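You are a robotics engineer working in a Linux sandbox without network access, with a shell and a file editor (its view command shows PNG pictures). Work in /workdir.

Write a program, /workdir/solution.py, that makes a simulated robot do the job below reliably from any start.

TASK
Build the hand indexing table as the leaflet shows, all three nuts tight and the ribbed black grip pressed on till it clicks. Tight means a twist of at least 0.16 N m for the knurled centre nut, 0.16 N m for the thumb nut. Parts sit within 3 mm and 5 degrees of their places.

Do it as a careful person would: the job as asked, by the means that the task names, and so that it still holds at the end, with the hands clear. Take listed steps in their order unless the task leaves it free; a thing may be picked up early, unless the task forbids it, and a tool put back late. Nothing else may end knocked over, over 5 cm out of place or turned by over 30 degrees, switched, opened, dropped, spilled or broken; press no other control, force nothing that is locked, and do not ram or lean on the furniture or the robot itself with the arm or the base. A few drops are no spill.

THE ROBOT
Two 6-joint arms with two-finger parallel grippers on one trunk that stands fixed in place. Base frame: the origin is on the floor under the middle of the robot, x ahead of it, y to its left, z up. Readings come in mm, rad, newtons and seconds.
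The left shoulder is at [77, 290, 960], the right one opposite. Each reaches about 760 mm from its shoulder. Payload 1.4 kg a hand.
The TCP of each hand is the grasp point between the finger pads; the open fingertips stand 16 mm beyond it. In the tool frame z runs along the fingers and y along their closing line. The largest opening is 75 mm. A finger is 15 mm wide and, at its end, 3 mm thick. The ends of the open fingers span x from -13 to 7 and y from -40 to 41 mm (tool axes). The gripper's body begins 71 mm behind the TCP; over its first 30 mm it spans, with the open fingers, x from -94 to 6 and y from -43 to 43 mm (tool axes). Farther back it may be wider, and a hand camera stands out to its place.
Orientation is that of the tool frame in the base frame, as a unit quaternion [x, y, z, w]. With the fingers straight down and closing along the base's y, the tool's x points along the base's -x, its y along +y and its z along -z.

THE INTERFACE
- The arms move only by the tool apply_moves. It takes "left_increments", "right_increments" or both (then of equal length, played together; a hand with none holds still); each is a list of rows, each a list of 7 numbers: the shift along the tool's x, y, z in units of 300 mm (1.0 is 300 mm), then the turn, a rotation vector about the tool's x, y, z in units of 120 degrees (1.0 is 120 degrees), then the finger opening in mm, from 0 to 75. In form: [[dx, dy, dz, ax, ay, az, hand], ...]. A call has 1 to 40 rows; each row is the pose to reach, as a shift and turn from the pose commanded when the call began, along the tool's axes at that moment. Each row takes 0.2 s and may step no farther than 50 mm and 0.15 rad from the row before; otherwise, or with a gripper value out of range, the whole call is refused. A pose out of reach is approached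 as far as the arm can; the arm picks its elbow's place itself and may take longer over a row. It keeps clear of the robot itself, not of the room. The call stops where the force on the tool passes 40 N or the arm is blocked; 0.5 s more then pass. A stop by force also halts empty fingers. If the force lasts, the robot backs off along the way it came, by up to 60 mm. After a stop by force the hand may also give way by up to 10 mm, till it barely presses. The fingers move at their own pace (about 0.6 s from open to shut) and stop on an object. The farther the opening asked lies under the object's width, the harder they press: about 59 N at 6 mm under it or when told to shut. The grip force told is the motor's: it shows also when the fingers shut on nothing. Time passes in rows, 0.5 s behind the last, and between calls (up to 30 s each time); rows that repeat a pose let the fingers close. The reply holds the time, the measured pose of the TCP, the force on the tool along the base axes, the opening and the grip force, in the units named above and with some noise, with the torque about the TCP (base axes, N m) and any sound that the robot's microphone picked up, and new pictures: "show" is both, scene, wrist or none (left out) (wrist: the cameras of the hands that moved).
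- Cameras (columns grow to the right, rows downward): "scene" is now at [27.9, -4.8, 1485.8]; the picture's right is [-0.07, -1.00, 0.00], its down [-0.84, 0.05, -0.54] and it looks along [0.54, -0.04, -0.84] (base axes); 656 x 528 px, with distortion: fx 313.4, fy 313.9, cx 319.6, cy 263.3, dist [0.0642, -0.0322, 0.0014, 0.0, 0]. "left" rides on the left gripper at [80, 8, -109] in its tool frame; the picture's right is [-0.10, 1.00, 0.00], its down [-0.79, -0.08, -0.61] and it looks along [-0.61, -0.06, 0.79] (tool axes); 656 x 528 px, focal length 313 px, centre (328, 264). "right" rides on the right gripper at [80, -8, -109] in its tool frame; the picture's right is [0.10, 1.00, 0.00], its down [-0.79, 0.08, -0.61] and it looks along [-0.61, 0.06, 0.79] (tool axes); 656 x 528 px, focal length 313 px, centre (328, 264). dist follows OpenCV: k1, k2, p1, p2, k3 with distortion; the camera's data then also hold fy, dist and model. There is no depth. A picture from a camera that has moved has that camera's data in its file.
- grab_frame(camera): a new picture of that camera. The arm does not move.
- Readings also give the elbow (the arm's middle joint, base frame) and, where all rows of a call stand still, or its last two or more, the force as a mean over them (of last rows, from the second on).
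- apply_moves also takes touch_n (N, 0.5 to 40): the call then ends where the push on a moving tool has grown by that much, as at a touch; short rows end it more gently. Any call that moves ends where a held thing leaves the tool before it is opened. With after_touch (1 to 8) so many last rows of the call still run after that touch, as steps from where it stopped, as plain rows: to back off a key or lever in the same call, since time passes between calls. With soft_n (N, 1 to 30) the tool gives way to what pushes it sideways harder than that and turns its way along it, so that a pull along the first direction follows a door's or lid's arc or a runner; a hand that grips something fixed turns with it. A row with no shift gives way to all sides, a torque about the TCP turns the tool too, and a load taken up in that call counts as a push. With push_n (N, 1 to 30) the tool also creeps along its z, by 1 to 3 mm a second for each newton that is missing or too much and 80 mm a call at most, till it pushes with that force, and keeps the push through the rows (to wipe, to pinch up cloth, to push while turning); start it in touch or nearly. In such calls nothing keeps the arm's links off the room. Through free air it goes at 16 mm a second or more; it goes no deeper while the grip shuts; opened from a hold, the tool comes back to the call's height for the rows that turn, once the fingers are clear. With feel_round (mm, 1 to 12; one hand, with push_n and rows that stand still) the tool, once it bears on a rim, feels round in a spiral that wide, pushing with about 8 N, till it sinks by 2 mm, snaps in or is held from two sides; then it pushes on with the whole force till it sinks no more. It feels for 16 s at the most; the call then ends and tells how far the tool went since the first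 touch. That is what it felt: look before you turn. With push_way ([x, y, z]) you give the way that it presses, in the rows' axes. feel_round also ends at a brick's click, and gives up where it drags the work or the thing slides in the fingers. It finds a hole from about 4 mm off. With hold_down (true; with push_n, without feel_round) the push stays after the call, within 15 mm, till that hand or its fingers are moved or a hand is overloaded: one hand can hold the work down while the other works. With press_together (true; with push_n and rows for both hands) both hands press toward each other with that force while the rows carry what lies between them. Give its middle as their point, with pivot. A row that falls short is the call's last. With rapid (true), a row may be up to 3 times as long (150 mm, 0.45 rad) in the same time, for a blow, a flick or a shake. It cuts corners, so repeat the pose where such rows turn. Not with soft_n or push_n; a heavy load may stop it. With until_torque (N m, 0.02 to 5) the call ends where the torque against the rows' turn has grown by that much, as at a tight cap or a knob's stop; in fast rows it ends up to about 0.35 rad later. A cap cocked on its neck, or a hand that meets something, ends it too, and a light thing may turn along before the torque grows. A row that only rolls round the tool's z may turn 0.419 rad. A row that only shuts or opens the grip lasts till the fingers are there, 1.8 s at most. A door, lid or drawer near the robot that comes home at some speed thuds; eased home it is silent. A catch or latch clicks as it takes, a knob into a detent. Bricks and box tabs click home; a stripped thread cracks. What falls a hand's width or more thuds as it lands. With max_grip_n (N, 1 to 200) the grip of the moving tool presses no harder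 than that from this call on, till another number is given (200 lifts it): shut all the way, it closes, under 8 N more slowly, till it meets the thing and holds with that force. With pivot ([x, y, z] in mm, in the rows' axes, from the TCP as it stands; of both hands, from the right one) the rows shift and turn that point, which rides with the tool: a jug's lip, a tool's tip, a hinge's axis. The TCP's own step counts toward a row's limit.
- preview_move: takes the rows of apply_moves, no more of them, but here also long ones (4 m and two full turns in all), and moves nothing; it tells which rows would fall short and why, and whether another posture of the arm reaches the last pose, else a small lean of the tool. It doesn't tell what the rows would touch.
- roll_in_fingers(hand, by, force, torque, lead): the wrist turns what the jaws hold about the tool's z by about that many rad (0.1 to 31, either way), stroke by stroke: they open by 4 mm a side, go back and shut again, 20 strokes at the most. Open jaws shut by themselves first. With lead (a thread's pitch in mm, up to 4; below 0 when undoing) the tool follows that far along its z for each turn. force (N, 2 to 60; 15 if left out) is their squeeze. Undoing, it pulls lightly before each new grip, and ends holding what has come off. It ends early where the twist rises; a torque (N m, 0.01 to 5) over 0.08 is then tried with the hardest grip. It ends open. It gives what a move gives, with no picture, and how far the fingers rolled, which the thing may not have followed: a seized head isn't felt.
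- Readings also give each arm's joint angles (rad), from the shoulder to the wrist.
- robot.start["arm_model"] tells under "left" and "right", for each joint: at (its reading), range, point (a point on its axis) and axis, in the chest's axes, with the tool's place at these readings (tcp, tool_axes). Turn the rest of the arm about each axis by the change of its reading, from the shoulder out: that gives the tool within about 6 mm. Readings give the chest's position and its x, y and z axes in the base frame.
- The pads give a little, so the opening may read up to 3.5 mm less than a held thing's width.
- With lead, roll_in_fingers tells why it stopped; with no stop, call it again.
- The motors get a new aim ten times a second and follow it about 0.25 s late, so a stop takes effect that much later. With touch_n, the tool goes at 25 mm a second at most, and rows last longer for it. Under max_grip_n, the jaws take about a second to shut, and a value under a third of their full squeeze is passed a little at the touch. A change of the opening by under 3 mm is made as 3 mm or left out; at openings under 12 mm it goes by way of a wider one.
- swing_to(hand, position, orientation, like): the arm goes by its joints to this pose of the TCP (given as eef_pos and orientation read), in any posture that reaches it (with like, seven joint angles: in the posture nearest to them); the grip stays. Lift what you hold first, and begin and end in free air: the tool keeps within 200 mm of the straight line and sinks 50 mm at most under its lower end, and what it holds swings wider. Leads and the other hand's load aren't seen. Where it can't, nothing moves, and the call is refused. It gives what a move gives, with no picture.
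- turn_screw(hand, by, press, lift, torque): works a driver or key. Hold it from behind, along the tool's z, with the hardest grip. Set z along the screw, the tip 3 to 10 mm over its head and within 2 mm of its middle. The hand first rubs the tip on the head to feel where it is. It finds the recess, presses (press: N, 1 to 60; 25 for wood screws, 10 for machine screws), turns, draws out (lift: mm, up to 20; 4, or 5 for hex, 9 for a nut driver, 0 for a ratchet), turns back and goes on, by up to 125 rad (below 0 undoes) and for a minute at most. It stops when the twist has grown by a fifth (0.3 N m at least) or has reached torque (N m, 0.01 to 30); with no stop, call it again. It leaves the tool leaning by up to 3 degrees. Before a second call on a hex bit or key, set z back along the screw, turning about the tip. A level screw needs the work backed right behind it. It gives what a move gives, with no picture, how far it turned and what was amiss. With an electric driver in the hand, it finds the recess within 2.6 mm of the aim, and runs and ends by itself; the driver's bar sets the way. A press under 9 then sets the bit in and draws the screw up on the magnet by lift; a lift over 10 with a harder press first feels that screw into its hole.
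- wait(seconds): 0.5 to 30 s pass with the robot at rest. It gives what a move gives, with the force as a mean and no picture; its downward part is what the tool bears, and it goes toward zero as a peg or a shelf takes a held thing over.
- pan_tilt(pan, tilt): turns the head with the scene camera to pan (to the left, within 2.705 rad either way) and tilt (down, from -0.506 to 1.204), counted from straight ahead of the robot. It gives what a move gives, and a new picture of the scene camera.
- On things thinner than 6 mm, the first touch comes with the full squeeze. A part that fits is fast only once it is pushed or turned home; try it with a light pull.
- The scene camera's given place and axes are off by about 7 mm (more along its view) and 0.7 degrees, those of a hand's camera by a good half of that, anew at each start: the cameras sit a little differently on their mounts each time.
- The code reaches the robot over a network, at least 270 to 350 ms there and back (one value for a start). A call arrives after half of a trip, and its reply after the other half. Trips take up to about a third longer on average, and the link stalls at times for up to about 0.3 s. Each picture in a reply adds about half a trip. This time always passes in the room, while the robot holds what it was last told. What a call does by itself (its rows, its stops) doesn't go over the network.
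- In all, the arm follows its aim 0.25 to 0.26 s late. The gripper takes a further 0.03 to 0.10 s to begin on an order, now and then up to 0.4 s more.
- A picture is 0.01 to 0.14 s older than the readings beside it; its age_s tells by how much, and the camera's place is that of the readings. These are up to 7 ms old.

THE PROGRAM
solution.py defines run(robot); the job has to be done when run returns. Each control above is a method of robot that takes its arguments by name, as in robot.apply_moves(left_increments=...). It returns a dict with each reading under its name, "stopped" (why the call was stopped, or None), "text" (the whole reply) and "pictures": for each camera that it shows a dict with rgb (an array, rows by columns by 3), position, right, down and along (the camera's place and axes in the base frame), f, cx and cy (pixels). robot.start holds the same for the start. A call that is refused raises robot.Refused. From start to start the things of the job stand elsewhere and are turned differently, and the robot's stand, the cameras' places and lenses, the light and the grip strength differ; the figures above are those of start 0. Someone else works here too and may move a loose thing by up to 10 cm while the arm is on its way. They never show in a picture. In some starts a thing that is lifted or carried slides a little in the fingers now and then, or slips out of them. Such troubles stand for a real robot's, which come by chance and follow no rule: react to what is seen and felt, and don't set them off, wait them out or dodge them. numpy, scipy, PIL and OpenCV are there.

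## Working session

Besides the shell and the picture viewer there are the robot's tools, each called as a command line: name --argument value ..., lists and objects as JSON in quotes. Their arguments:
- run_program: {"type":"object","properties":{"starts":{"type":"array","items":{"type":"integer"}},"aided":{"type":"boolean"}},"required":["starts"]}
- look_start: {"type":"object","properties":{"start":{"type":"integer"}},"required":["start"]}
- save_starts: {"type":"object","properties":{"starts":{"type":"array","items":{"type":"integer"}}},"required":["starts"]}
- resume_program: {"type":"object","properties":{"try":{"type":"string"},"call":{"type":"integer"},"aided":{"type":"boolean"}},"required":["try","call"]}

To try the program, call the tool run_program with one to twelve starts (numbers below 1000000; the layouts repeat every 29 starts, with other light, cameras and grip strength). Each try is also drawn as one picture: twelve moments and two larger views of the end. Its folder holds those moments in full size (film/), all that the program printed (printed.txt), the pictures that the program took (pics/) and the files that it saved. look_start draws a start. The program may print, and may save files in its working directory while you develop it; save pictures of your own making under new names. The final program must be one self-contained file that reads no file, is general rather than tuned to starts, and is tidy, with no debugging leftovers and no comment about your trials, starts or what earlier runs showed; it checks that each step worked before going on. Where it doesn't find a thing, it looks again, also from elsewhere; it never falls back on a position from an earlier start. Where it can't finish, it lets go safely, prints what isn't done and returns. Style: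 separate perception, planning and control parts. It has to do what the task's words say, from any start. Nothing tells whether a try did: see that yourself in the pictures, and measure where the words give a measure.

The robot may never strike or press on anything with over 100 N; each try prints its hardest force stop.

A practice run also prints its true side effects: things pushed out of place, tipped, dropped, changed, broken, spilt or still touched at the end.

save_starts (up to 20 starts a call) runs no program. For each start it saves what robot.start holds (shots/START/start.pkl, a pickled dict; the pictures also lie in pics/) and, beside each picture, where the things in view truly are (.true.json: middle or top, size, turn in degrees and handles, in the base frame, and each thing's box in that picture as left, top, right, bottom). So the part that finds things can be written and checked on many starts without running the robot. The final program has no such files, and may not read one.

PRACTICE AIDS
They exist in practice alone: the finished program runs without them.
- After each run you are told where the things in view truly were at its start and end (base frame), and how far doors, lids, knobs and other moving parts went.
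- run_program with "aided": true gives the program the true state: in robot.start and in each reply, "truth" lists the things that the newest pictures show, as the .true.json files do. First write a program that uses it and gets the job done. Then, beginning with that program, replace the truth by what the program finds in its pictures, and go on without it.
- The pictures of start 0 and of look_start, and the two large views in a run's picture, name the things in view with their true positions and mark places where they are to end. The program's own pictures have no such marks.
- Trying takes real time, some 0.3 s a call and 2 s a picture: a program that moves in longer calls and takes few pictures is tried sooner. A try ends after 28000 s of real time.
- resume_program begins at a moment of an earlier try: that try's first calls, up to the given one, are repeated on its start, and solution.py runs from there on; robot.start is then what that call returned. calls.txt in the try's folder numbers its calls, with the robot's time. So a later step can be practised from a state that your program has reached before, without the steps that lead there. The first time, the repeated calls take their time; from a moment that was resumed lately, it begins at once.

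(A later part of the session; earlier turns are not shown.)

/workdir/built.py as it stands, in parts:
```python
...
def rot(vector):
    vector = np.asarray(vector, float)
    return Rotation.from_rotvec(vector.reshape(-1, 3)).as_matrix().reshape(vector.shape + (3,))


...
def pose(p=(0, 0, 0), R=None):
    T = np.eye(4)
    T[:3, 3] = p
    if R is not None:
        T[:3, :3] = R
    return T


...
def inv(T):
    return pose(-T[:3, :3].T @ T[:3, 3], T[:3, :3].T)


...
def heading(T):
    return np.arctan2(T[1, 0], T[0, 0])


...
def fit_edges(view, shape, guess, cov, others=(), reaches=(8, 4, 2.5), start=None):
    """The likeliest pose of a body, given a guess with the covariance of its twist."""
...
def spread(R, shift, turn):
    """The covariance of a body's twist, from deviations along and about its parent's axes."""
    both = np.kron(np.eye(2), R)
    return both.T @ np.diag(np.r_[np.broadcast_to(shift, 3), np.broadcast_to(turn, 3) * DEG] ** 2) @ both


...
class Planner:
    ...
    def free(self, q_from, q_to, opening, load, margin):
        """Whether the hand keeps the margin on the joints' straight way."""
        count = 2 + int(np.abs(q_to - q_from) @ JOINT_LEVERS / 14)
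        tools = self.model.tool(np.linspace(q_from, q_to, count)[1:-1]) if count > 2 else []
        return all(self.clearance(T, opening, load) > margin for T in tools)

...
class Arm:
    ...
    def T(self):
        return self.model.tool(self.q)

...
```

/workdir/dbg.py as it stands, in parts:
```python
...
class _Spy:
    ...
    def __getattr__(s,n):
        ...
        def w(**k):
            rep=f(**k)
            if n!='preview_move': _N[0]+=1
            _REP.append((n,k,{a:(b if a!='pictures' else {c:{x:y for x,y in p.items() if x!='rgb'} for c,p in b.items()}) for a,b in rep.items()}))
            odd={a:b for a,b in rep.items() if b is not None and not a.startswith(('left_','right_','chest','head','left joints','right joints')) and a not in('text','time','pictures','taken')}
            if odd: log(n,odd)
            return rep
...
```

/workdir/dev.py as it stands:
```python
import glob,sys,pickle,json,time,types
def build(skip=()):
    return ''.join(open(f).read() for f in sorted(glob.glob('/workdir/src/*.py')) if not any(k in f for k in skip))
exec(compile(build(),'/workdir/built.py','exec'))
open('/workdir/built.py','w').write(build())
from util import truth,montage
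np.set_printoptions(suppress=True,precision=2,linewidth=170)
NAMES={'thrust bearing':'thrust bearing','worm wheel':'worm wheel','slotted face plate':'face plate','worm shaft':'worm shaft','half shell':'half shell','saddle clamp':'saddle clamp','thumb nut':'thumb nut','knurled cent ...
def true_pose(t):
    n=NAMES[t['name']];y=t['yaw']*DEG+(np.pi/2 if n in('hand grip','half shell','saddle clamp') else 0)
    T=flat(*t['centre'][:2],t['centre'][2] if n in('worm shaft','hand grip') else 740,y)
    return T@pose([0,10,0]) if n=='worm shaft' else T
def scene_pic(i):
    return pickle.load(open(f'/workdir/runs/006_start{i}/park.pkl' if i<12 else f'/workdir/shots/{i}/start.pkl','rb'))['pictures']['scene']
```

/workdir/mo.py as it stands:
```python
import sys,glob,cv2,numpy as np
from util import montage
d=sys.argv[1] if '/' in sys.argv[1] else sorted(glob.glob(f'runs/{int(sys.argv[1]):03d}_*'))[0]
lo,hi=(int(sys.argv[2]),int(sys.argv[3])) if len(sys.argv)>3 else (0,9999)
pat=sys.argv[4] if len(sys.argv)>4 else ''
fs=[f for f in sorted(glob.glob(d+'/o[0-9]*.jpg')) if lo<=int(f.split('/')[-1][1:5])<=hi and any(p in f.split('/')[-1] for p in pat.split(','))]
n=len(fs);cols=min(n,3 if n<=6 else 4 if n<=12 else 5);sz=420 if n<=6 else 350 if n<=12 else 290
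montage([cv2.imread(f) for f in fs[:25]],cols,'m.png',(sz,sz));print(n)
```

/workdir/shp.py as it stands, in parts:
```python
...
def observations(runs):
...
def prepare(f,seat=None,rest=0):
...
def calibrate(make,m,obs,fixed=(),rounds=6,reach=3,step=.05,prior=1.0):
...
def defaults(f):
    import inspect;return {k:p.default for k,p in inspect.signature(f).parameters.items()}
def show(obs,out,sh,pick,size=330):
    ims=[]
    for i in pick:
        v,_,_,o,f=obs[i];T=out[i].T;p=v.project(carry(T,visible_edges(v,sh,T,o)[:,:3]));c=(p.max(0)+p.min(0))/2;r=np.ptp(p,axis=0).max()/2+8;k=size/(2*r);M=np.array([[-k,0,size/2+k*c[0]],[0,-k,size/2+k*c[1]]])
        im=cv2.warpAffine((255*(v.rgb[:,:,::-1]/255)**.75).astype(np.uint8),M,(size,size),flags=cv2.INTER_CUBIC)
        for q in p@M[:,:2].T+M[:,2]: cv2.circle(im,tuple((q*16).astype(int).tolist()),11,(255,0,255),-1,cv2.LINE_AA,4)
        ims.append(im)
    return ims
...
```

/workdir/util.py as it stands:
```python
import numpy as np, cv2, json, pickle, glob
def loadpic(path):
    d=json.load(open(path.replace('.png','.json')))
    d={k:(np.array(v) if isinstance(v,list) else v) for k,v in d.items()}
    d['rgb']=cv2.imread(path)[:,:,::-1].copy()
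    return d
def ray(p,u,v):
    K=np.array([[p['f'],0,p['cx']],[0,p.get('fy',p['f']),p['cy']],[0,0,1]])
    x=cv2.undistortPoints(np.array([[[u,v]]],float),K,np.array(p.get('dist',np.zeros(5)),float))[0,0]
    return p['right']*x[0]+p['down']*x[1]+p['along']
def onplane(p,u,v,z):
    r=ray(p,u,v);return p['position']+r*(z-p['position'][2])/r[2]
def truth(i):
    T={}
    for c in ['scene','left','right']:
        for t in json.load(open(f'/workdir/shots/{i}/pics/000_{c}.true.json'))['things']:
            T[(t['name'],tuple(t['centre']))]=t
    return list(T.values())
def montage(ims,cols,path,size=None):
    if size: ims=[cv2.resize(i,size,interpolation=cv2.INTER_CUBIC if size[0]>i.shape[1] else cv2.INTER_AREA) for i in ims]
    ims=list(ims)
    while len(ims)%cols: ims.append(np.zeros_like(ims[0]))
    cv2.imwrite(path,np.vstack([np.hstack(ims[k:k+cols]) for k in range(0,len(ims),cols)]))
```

```bash
cd /workdir; for r in runs/024_*; do echo $r; grep -v "see_base\|settle\|   back" $r/log.txt | cut -c1-200 ; done; python3 mo.py 24 0 999 part,load,seated
```

```text
runs/024_start1
[268] see_part right hand grip+ ok sup [0.16 0.6 ] n 629 d [ 1.89 -2.35  1.53 -1.56 -0.15 -9.43] cam moved [-0.   -0.42 -0.85] 0.4s
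[270] see_part right hand grip+ ok sup [0.61 0.61] n 564 d [ 0.66  1.67  0.94 -1.07 -0.11  0.23] cam moved [-0.06 -0.37 -0.57] 0.3s
[272] see_part right hand grip+ ok sup [0.57 0.57] n 578 d [ 0.1   0.05  0.04 -0.89 -0.06  0.06] cam moved [-0.03 -0.24 -0.27] 0.4s
[277] == hand grip right lean 30.000000000000018 w 38.6 x [ 0.01 -1.   -0.  ]
[279] see_load right hand grip ok sup [0.58 0.58] n 299 d [ 0.08  0.66 -1.23 -1.98  0.16 -0.03] cam moved [0. 0. 0.] 0.1s
[281] see_load right hand grip ok sup [0.54 0.54] n 299 d [ 0.03  0.41 -0.55 -0.03 -0.04  0.09] cam moved [0. 0. 0.] 0.1s
[282] presented pos [ -0.33 -18.46  -0.45] tilt [-0.11  0.05 -0.06] F [-1.1, -0.1, 0.5] w 38.6
[282] snapshot grip presented
[284] see_load right hand grip ok sup [0.55 0.55] n 299 d [ 0.04  0.56 -1.08 -1.9   0.    0.07] cam moved [0. 0. 0.] 0.1s
[284]    feed 0 depth 3.4 aside [-0.6  0.   0.8] f 0.50 off 4.0
[286] see_load right hand grip ok sup [0.52 0.53] n 299 d [ 0.03  0.22 -0.22  0.17  0.08  0.03] cam moved [0. 0. 0.] 0.1s
[286]    feed 1 depth -5.8 aside [-0.   0.  -0.7] f 0.50 off -6.3
[287] see_load right hand grip ok sup [0.52 0.52] n 299 d [ 0.05  0.35 -0.53 -0.16  0.03  0.12] cam moved [0. 0. 0.] 0.1s
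[287] fed pos [ 0.08 -5.29  0.65] tilt [1.73 0.28 1.08] F [-0.1, 0.4, -2.4] w 38.6
[288] push 3 pos [-1.5  -0.57  0.28] tilt [0.98 0.46 0.77] F [-0.9, -2.3, -0.3] w 38.6
[288]    q err [ 0.23 -0.29  0.02 -0.12 -1.17 -0.07]
[289] see_load right hand grip ok sup [0.55 0.56] n 299 d [ 0.06  0.35 -0.6  -0.09 -0.04 -0.03] cam moved [0. 0. 0.] 0.1s
[289]    held [ 0.48 -2.31  0.13  1.18  0.25  0.21]
[290] push 6 pos [-1.01  0.39  0.92] tilt [0.98 0.24 0.64] F [0.0, -5.8, 0.2] w 38.6
[290]    q err [ 0.02 -0.52  0.38 -0.45 -1.05 -0.21]
[291] see_load right hand grip ok sup [0.55 0.55] n 299 d [-0.    0.36 -0.55 -0.11  0.03  0.06] cam moved [0. 0. 0.] 0.1s
[291]    held [ 0.08 -2.23  0.18  0.95  0.16  0.14]
[292] push 10 pos [-0.24  0.1   0.87] tilt [0.68 0.36 0.42] F [-0.9, -9.8, -0.1] w 38.6
[292]    q err [-0.04 -0.29 -0.08  0.1  -0.87 -0.12]
[293] see_load right hand grip ok sup [0.54 0.54] n 299 d [ 0.01  0.46 -0.91 -1.78  0.02 -0.  ] cam moved [0. 0. 0.] 0.1s
[293]    held [-0.03 -2.23  0.02  0.61  0.3   0.  ]
[294] apply_moves {'stopped': 'stopped in row 6 (right hand): the arm was blocked; the commanded pose is now the measured one', 'stops so far': 1, 'stopped in row 6 (right hand)': 'the arm was blocked
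[294] the right arm stopped: stopped in row 6 (right hand): the arm was blocked; the commanded pose is now the measured one
[294] push 14 pos [ -2.53 -10.52  -0.36] tilt [-1.78  0.48 -0.67] F [1.5, -1.2, -1.6] w 38.6
[294]    q err [-0.23 -0.07  0.17  1.52  1.04  0.02]
[295] see_load right hand grip ok sup [0.54 0.54] n 299 d [ 0.04  0.32 -0.45 -0.06 -0.02  0.08] cam moved [0. 0. 0.] 0.1s
[295]    held [-0.41 -3.99  0.81 -0.55  0.47 -0.12]
[296] apply_moves {'stopped': 'stopped in row 8 (right hand): the arm was blocked (hand on something outside); the commanded pose is now the measured one', 'heard': 'snap', 'stops so far': 2, 'stopped
[296] the right arm stopped: stopped in row 8 (right hand): the arm was blocked (hand on something outside); the commanded pose is now the measured one
[296] push 18 pos [-1.86 -2.08  1.16] tilt [-0.38 -0.3  -0.02] F [1.0, -0.5, -2.8] w 38.6
[296]    q err [ 0.64 -0.06 -0.1   0.35  0.71  0.43]
[297] see_load right hand grip ok sup [0.56 0.56] n 299 d [ 0.04  0.44 -0.85 -1.73  0.01 -0.04] cam moved [0. 0. 0.] 0.1s
[297]    held [-0.29 -2.44  1.54 -0.16 -0.42 -0.1 ]
[298] apply_moves {'stopped': 'stopped in row 9 (right hand): the arm was blocked (hand on something outside); the commanded pose is now the measured one', 'stops so far': 3, 'stopped in row 9 (right 
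[298] the right arm stopped: stopped in row 9 (right hand): the arm was blocked (hand on something outside); the commanded pose is now the measured one
[298] push 22 pos [-1.63 -0.16  1.48] tilt [-0.4  -0.42  0.34] F [2.3, 0.1, -5.2] w 38.6
[298]    q err [ 0.67 -0.14  0.03  0.1   0.67  0.07]
[299] see_load right hand grip ok sup [0.54 0.54] n 299 d [ 0.03  0.27 -0.39 -0.12  0.03  0.07] cam moved [0. 0. 0.] 0.1s
[299]    held [-0.11 -1.22  1.64 -0.1  -0.6   0.22]
[300] apply_moves {'stopped': 'stopped in row 10 (right hand): the arm was blocked; the commanded pose is now the measured one', 'stops so far': 4, 'stopped in row 10 (right hand)': 'the arm was block
[300] the right arm stopped: stopped in row 10 (right hand): the arm was blocked; the commanded pose is now the measured one
[300] push 26 pos [-1.92 -0.01  1.6 ] tilt [-0.41 -0.45  0.32] F [2.2, -0.2, -5.1] w 38.6
[300]    q err [ 0.59 -0.29  0.29 -0.04  0.66  0.  ]
[301] see_load right hand grip ok sup [0.55 0.55] n 299 d [ 0.04  0.32 -0.51 -0.2   0.03  0.07] cam moved [0. 0. 0.] 0.1s
[301]    held [-0.19 -0.97  1.61 -0.17 -0.59  0.27]
[302] apply_moves {'stopped': 'stopped in row 10 (right hand): the arm was blocked; the commanded pose is now the measured one', 'stops so far': 5, 'stopped in row 10 (right hand)': 'the arm was block
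[302] the right arm stopped: stopped in row 10 (right hand): the arm was blocked; the commanded pose is now the measured one
[302] push 30 pos [-1.88 -0.14  1.69] tilt [-0.51 -0.7   0.29] F [2.4, -0.1, -5.4] w 38.6
[302]    q err [ 0.65 -0.31  0.46 -0.31  0.93 -0.02]
[303] see_load right hand grip ok sup [0.54 0.55] n 299 d [ 0.04  0.28 -0.47 -0.03  0.05 -0.16] cam moved [0. 0. 0.] 0.1s
[303]    held [-0.09 -0.97  1.64 -0.22 -0.78  0.15]
[304] apply_moves {'stops so far': 5}
[304] eased pos [-1.39 -0.32  0.87] tilt [-0.12 -0.64  0.45] F [-0.1, -0.6, -0.4] w 38.6
[305] apply_moves {'stops so far': 5}
[306] apply_moves {'stops so far': 5}
[307] apply_moves {'stops so far': 5}
[308] apply_moves {'stops so far': 5}
[309] see_seated right hand grip ok sup [0.51] n 326 d [-0.27 -0.87  0.53 -0.22 -0.27  0.04] cam moved [0. 0. 0.] 0.1s
[309] seen [-0.27 -0.87  0.53 -0.22 -0.27  0.04]
[309] snapshot hand grip
[310] apply_moves {'stops so far': 5}
[311] apply_moves {'stops so far': 5}
[312] see_part left face plate ok sup [0.53 0.54] n 727 d [-1.77 -1.57  1.99 -0.12  0.1   6.67] cam moved [ 0.03 -0.05 -0.38] 0.4s
[313] apply_moves {'stops so far': 5}
[314] see_part left face plate ok sup [0.51 0.61] n 693 d [-3.7   5.58  1.85 -0.02 -0.09  2.23] cam moved [ 0.24 -0.2  -0.41] 0.4s
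[315] apply_moves {'stops so far': 5}
[316] apply_moves {'stops so far': 5}
[317] apply_moves {'stops so far': 5}
[318] apply_moves {'stops so far': 5}
[318] == face plate left lean 10.000000000000012 w 34.5 t 781.8
[319] apply_moves {'stops so far': 5}
[320] see_load left face plate ok sup [0.6 0.6] n 594 d [-0.72  0.49  0.64  0.28  0.24 -0.13] cam moved [0. 0. 0.] 0.2s
[321] apply_moves {'stops so far': 5}
[322] see_load left face plate ok sup [0.6 0.6] n 592 d [-0.67  0.49  0.64  0.19  0.18 -0.11] cam moved [0. 0. 0.] 0.2s
[323] apply_moves {'stops so far': 5}
[323] presented pos [ 1.52  0.39 38.  ] tilt [-0.44 -0.29  0.19] F [1.3, -0.2, -2.5] w 34.5
[324] apply_moves {'stops so far': 5}
[325] apply_moves {'stops so far': 5}
[326] see_load left face plate ok sup [0.62 0.62] n 584 d [-0.32  0.22  0.49  0.   -0.01  0.03] cam moved [0. 0. 0.] 0.2s
[326]    feed 0 depth 1.4 aside [ 0.9 -0.6  0. ] f 0.50 off 0.2
[326] held at [-0.94  0.59 62.42]
[327] apply_moves {'stops so far': 5}
[328] apply_moves {'stops so far': 5}
[329] apply_moves {'stops so far': 5}
[330] apply_moves {'stops so far': 5}
[331] see_seated left face plate ok sup [0.64] n 722 d [-1.18  0.71  1.95 -0.15  0.18 -0.62] cam moved [0. 0. 0.] 0.1s
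[331] seen [-1.18  0.71  1.95 -0.15  0.18 -0.62]
[331] snapshot face plate
[332] apply_moves {'stops so far': 5}
[333] apply_moves {'stops so far': 5}
[334] see_part right centre nut ok sup [0.56 0.59] n 166 d [-0.25 -1.1  -2.25 -0.14 -0.09 -3.12] cam moved [-0.07 -0.14  0.32] 0.2s
[335] apply_moves {'stops so far': 5}
[336] see_part right centre nut ok sup [0.62 0.61] n 166 d [-0.62 -0.83 -0.04 -0.32 -0.09 -1.79] cam moved [ 0.02 -0.11 -0.06] 0.2s
[337] apply_moves {'stops so far': 5}
[338] apply_moves {'stops so far': 5}
[339] apply_moves {'stops so far': 5}
[340] apply_moves {'stops so far': 5}
[340] == centre nut right lean 4.999999999999992 w 30.7 t 833.0
[341] apply_moves {'stops so far': 5}
[342] see_load right centre nut ok sup [0.66 0.66] n 129 d [-0.72 -0.83 -0.7  -2.28  1.43 -0.01] cam moved [0. 0. 0.] 0.1s
[343] apply_moves {'stops so far': 5}
[344] see_load right centre nut ok sup [0.7 0.7] n 130 d [-0.2  -0.38  0.53  0.04  0.15  0.  ] cam moved [0. 0. 0.] 0.1s
[344] presented pos [ 0.84 -0.58 10.3 ] tilt [ 0.5  -0.19 -0.16] F [-1.8, -0.9, -0.1] w 30.7
[344] snapshot nut presented
[345] apply_moves {'stops so far': 5}
[346] see_load right centre nut ok sup [0.74 0.75] n 130 d [-0.45 -0.63  0.37 -2.63  1.76 -0.1 ] cam moved [0. 0. 0.] 0.1s
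[346]    feed 0 depth 1.0 aside [-0.2 -0.4  0. ] f 0.50 off 1.5
[346] held at [ 0.19  0.37 92.52]
[346] stroke 27 13
[347] apply_moves {'stops so far': 5}
[347] back z 4.5 xy [-1.1  0.6] lag [ 0.3  0.7  0.2  0.   0.8 -1.2] Tq [0.01, -0.07, -0.15] F [-2.8, -1.4, -1.4] w 30.7 g 28.0 t 848.7
[348] apply_moves {'stops so far': 5}
[348] stroke 0 z 4.5 xy [ 0.3 -0.6] lag [-0.   0.8 -0.6  0.5  0.1  0.8] Tq [-0.11, 0.05, 0.03] F [2.1, 0.8, 1.3] w 30.4 g 27.4 t 855.3
[349] see_load right centre nut ok sup [0.7  0.71] n 125 d [-0.07 -0.2   1.43 -1.87  1.04 -0.  ] cam moved [0. 0. 0.] 0.1s
[349] held at [ 0.68 -0.7  91.61]
[350] apply_moves {'stops so far': 5}
[351] apply_moves {'stops so far': 5}
[352] apply_moves {'stops so far': 5}
[352] stroke 1 z -1.2 xy [-1.6  1.6] lag [-0.1  0.1 -0.7  0.9  0.5  0.7] Tq [-0.17, 0.14, 0.06] F [1.3, 1.7, -0.1] w 31.0 g 28.5 t 871.0
[353] apply_moves {'stops so far': 5}
[354] apply_moves {'stops so far': 5}
[355] apply_moves {'stops so far': 5}
[355] stroke 2 z 0.3 xy [-1.6  1.8] lag [-0.1  0.1 -0.3  0.5  0.7  0.6] Tq [-0.01, -0.07, 0.04] F [-2.2, -0.8, -2.6] w 30.7 g 28.3 t 885.4
[356] apply_moves {'stops so far': 5}
[357] apply_moves {'stops so far': 5}
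[358] apply_moves {'stops so far': 5}
[358] stroke 3 z 1.3 xy [-1.9  2. ] lag [-0.1 -0.2 -0.3  0.1  0.8  0.6] Tq [0.01, -0.08, 0.05] F [-1.5, 0.3, -0.4] w 30.7 g 28.4 t 899.8
[359] apply_moves {'stops so far': 5}
[360] apply_moves {'stops so far': 5}
[361] apply_moves {'stops so far': 5}
[361] stroke 4 z 0.5 xy [-2.   2.2] lag [-0.1 -0.1 -0.7  0.5  0.7  0.5] Tq [-0.03, 0.01, 0.05] F [-1.9, 0.1, -2.8] w 30.7 g 25.2 t 914.2
[362] see_load right centre nut ok sup [0.72 0.72] n 126 d [ 1.42  1.48  2.28 -0.24  0.06 -0.17] cam moved [0. 0. 0.] 0.1s
[362] held at [ 0.05  0.1  89.8 ]
[363] apply_moves {'stops so far': 5}
[364] apply_moves {'stops so far': 5}
[365] apply_moves {'stops so far': 5}
[365] stroke 5 z 1.9 xy [-2.2  2.7] lag [-0.2 -0.1 -0.4  0.   0.6  0.3] Tq [0.02, -0.04, 0.03] F [-3.3, -1.1, -0.2] w 30.7 g 29.3 t 929.5
[366] apply_moves {'stops so far': 5}
[367] apply_moves {'stops so far': 5}
[368] apply_moves {'stops so far': 5}
[368] stroke 6 z 1.9 xy [-2.   3.1] lag [-0.2  0.1 -0.8  0.5  0.6  0.5] Tq [-0.13, 0.2, 0.05] F [0.2, 0.5, -0.2] w 31.0 g 26.0 t 943.9
[369] apply_moves {'stops so far': 5}
[370] apply_moves {'stops so far': 5}
[371] apply_moves {'stops so far': 5}
[371] stroke 7 z 1.0 xy [-2.3  2.8] lag [-0.1 -0.2 -0.5  0.1  0.8  0.4] Tq [-0.01, -0.04, 0.06] F [-2.1, -0.6, -1.8] w 30.4 g 27.9 t 958.3
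[372] apply_moves {'stops so far': 5}
[373] apply_moves {'stops so far': 5}
[374] apply_moves {'stops so far': 5}
[374] stroke 8 z 1.0 xy [-1.2  2.7] lag [-0.1 -0.2 -0.4  0.3  0.6  0.7] Tq [0.03, -0.12, 0.02] F [1.4, 1.2, -0.7] w 31.0 g 28.0 t 972.7
[375] apply_moves {'stops so far': 5}
[376] apply_moves {'stops so far': 5}
[377] apply_moves {'stops so far': 5}
[377] stroke 9 z 1.8 xy [-1.2  2.1] lag [-0.2 -0.  -0.5  0.7  0.3  3.1] Tq [-0.03, 0.0, 0.41] F [-0.2, -0.5, 0.3] w 30.7 g 29.2 t 987.0
[378] apply_moves {'stops so far': 5}
[379] apply_moves {'stops so far': 5}
[380] apply_moves {'stops so far': 5}
[381] apply_moves {'stops so far': 5}
[382] apply_moves {'stops so far': 5}
[383] see_seated right centre nut ok sup [0.59] n 168 d [ 0.46 -0.08 -1.33 -0.11  0.31  0.21] cam moved [0. 0. 0.] 0.1s
[383] seen [ 0.46 -0.08 -1.33 -0.11  0.31  0.21]
[383] snapshot centre nut
31
```

View /workdir/m.png

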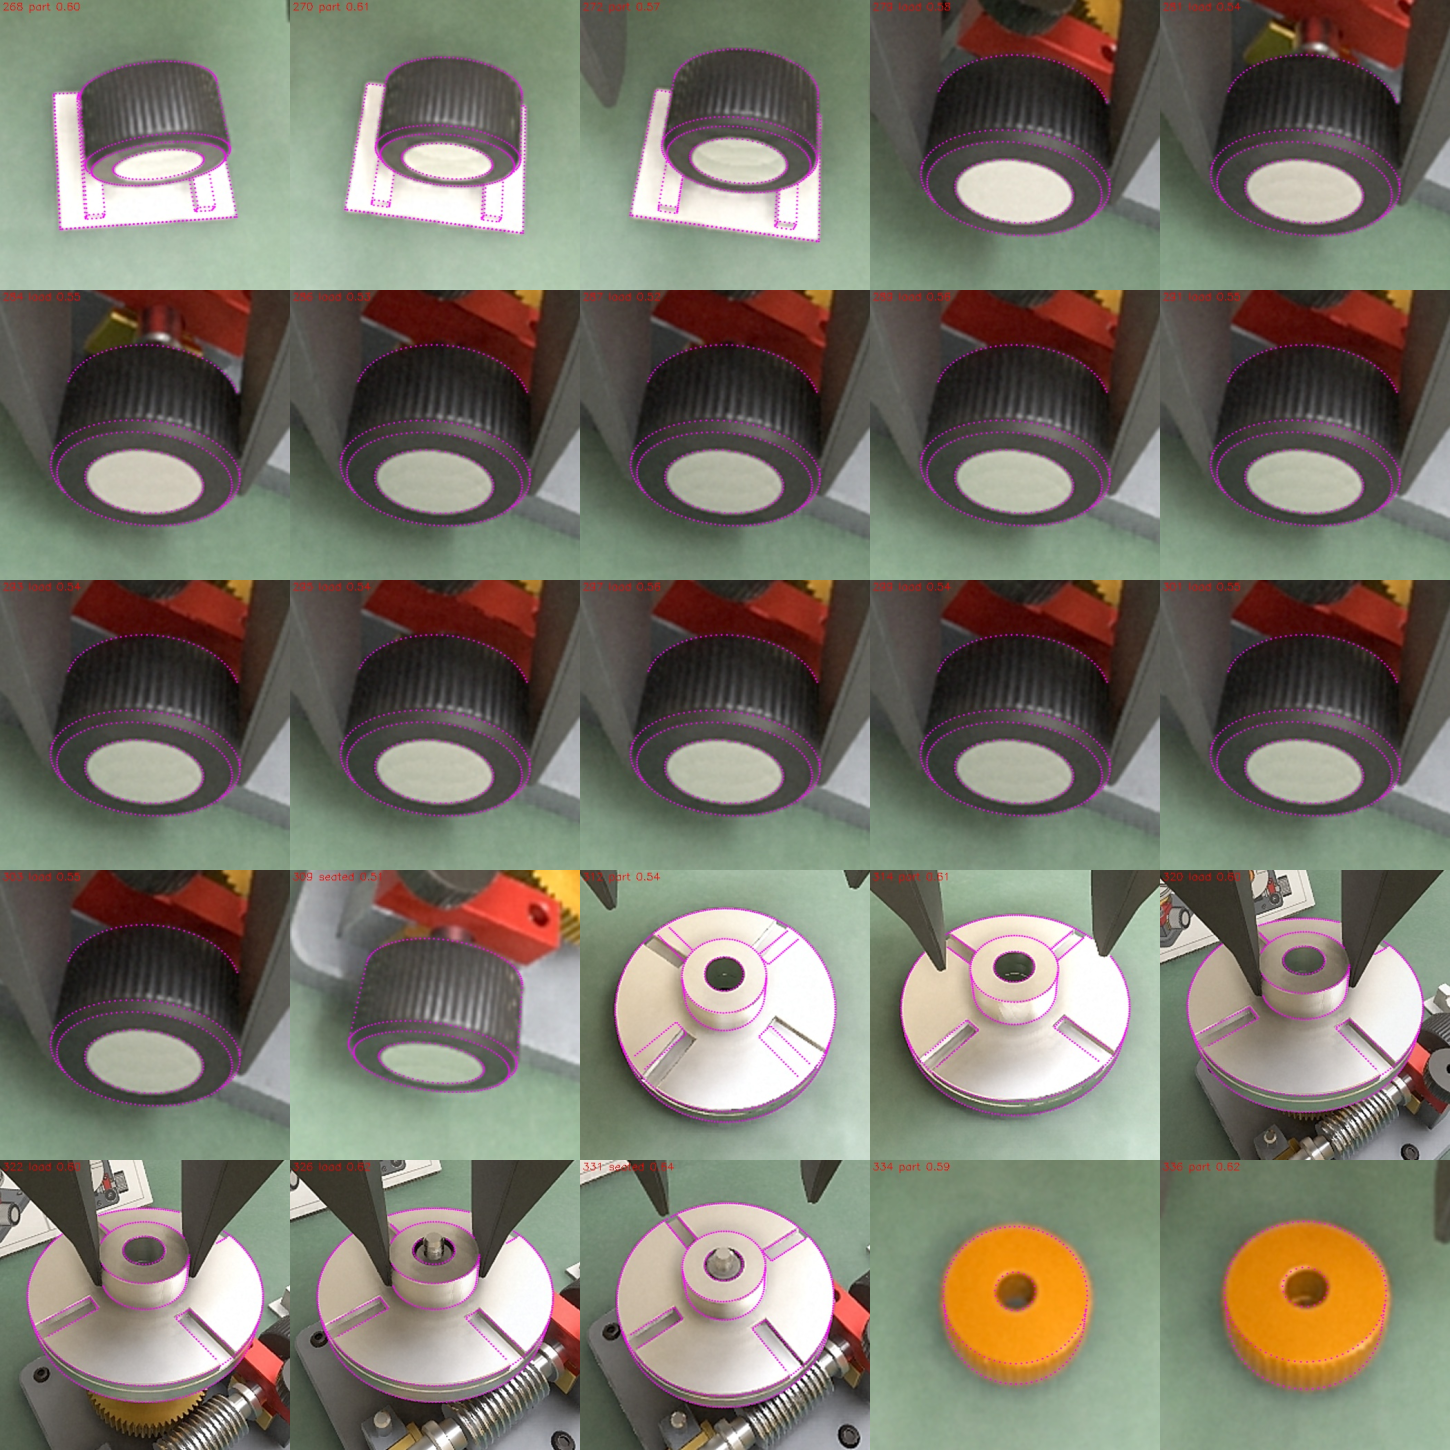

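```bash
cd /workdir; export OMP_NUM_THREADS=1 OPENBLAS_NUM_THREADS=1; sed -i "s/'text','time','pictures','taken'/'text','time','pictures','taken','stops so far'/" dbg.py; cat > shp3.py <<'EOF'
from shp import *
O=observations(['runs/022_start1','runs/024_start1'])
def seated(f,s,cov):
    o=prepare(f);P=inv(f['base'])@f['T'];o[1]=f['base']@pose(s,rot(Z*heading(P)));o[2]=cov;return o
ims=[]
for make,name,ns,fixed in((plate,'face plate',{326:(0,0,61),331:(0,0,61)},['h']),(thumb,'thumb nut',{266:(-60.6,-44,53),242:(-60.6,-44,55)},['h']),(centre,'centre nut',{383:(0,0,87),362:(0,0,89.6)},['h'])):
    obs=[]
    for f in O:
        if f['name']!=name or f['n']==312: continue
        if f['n'] in ns: obs.append(seated(f,ns[f['n']],spread(np.eye(3),[.3,.3,.3],[.3,.3,3])))
        elif f['what']=='see_part' or make is plate: obs.append(prepare(f))
    m=defaults(make)
    if make is plate: m['sw']=3.0
    out=calibrate(make,m,obs,fixed,reach=4,rounds=8)
    for o,ft in zip(obs,out):
        f=o[4];free=fit_edges(o[0],make(**m),ft.T,spread(np.eye(3),3,2),o[3],(3,2.5))
        print(f['run'][5:],f['n'],f['what'][4:],round(ft.support,2),(inv(f['base'])@ft.T)[:3,3].round(1) if f['base'] is not None else '', 'free along %.1f'%(np.linalg.norm(free.T[:3,3])-np.linalg.norm(ft.T[:3,3])))
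    ims+=show(obs,out,make(**m),[0,len(obs)-1],480)
montage(ims[:1]+ims[2:3]+ims[4:5]+ims[1:2]+ims[3:4]+ims[5:6],3,'m.png')
EOF
python3 shp3.py
```

```text
plate 5 support 0.673 {'r': 47.56, 't': 12.03, 'rh': 17.78, 'h': 26.0, 'b': 8.33, 'so': 45.0, 'si': 24.04, 'sw': 3.76}
024_start1 314 part 0.66 [-93.3 265.1   0.4] free along -0.3
024_start1 320 load 0.67 [ -9.8   9.9 108.6] free along -0.1
024_start1 322 load 0.66 [ 2.6 -0.9 93.8] free along -0.1
024_start1 326 load 0.66 [-0.2  0.2 61.3] free along -0.5
024_start1 331 seated 0.72 [-0.3  0.2 60.8] free along -0.2
thumb 4 support 0.635 {'r': 12.38, 'b': 3.17, 'z0': 4.15, 'h': 14.0}
022_start1 213 part 0.69 [-141.8 -340.5    0.2] free along -1.5
022_start1 215 part 0.64  free along -0.2
022_start1 242 load 0.58 [-60.4 -43.8  55. ] free along -0.8
022_start1 266 seated 0.62 [-60.6 -43.9  52.8] free along 3.2
centre 4 support 0.599 {'r': 15.86, 'b': 4.14, 'z0': 3.83, 'h': 14.0}
024_start1 334 part 0.58 [-158.6 -164.    -0.5] free along 1.9
024_start1 336 part 0.63 [-159.  -164.7    0.5] free along -0.2
024_start1 362 load 0.58 [-0.1  0.2 89.8] free along -2.6
024_start1 383 seated 0.6 [ 0.   0.3 86.7] free along 0.4
```

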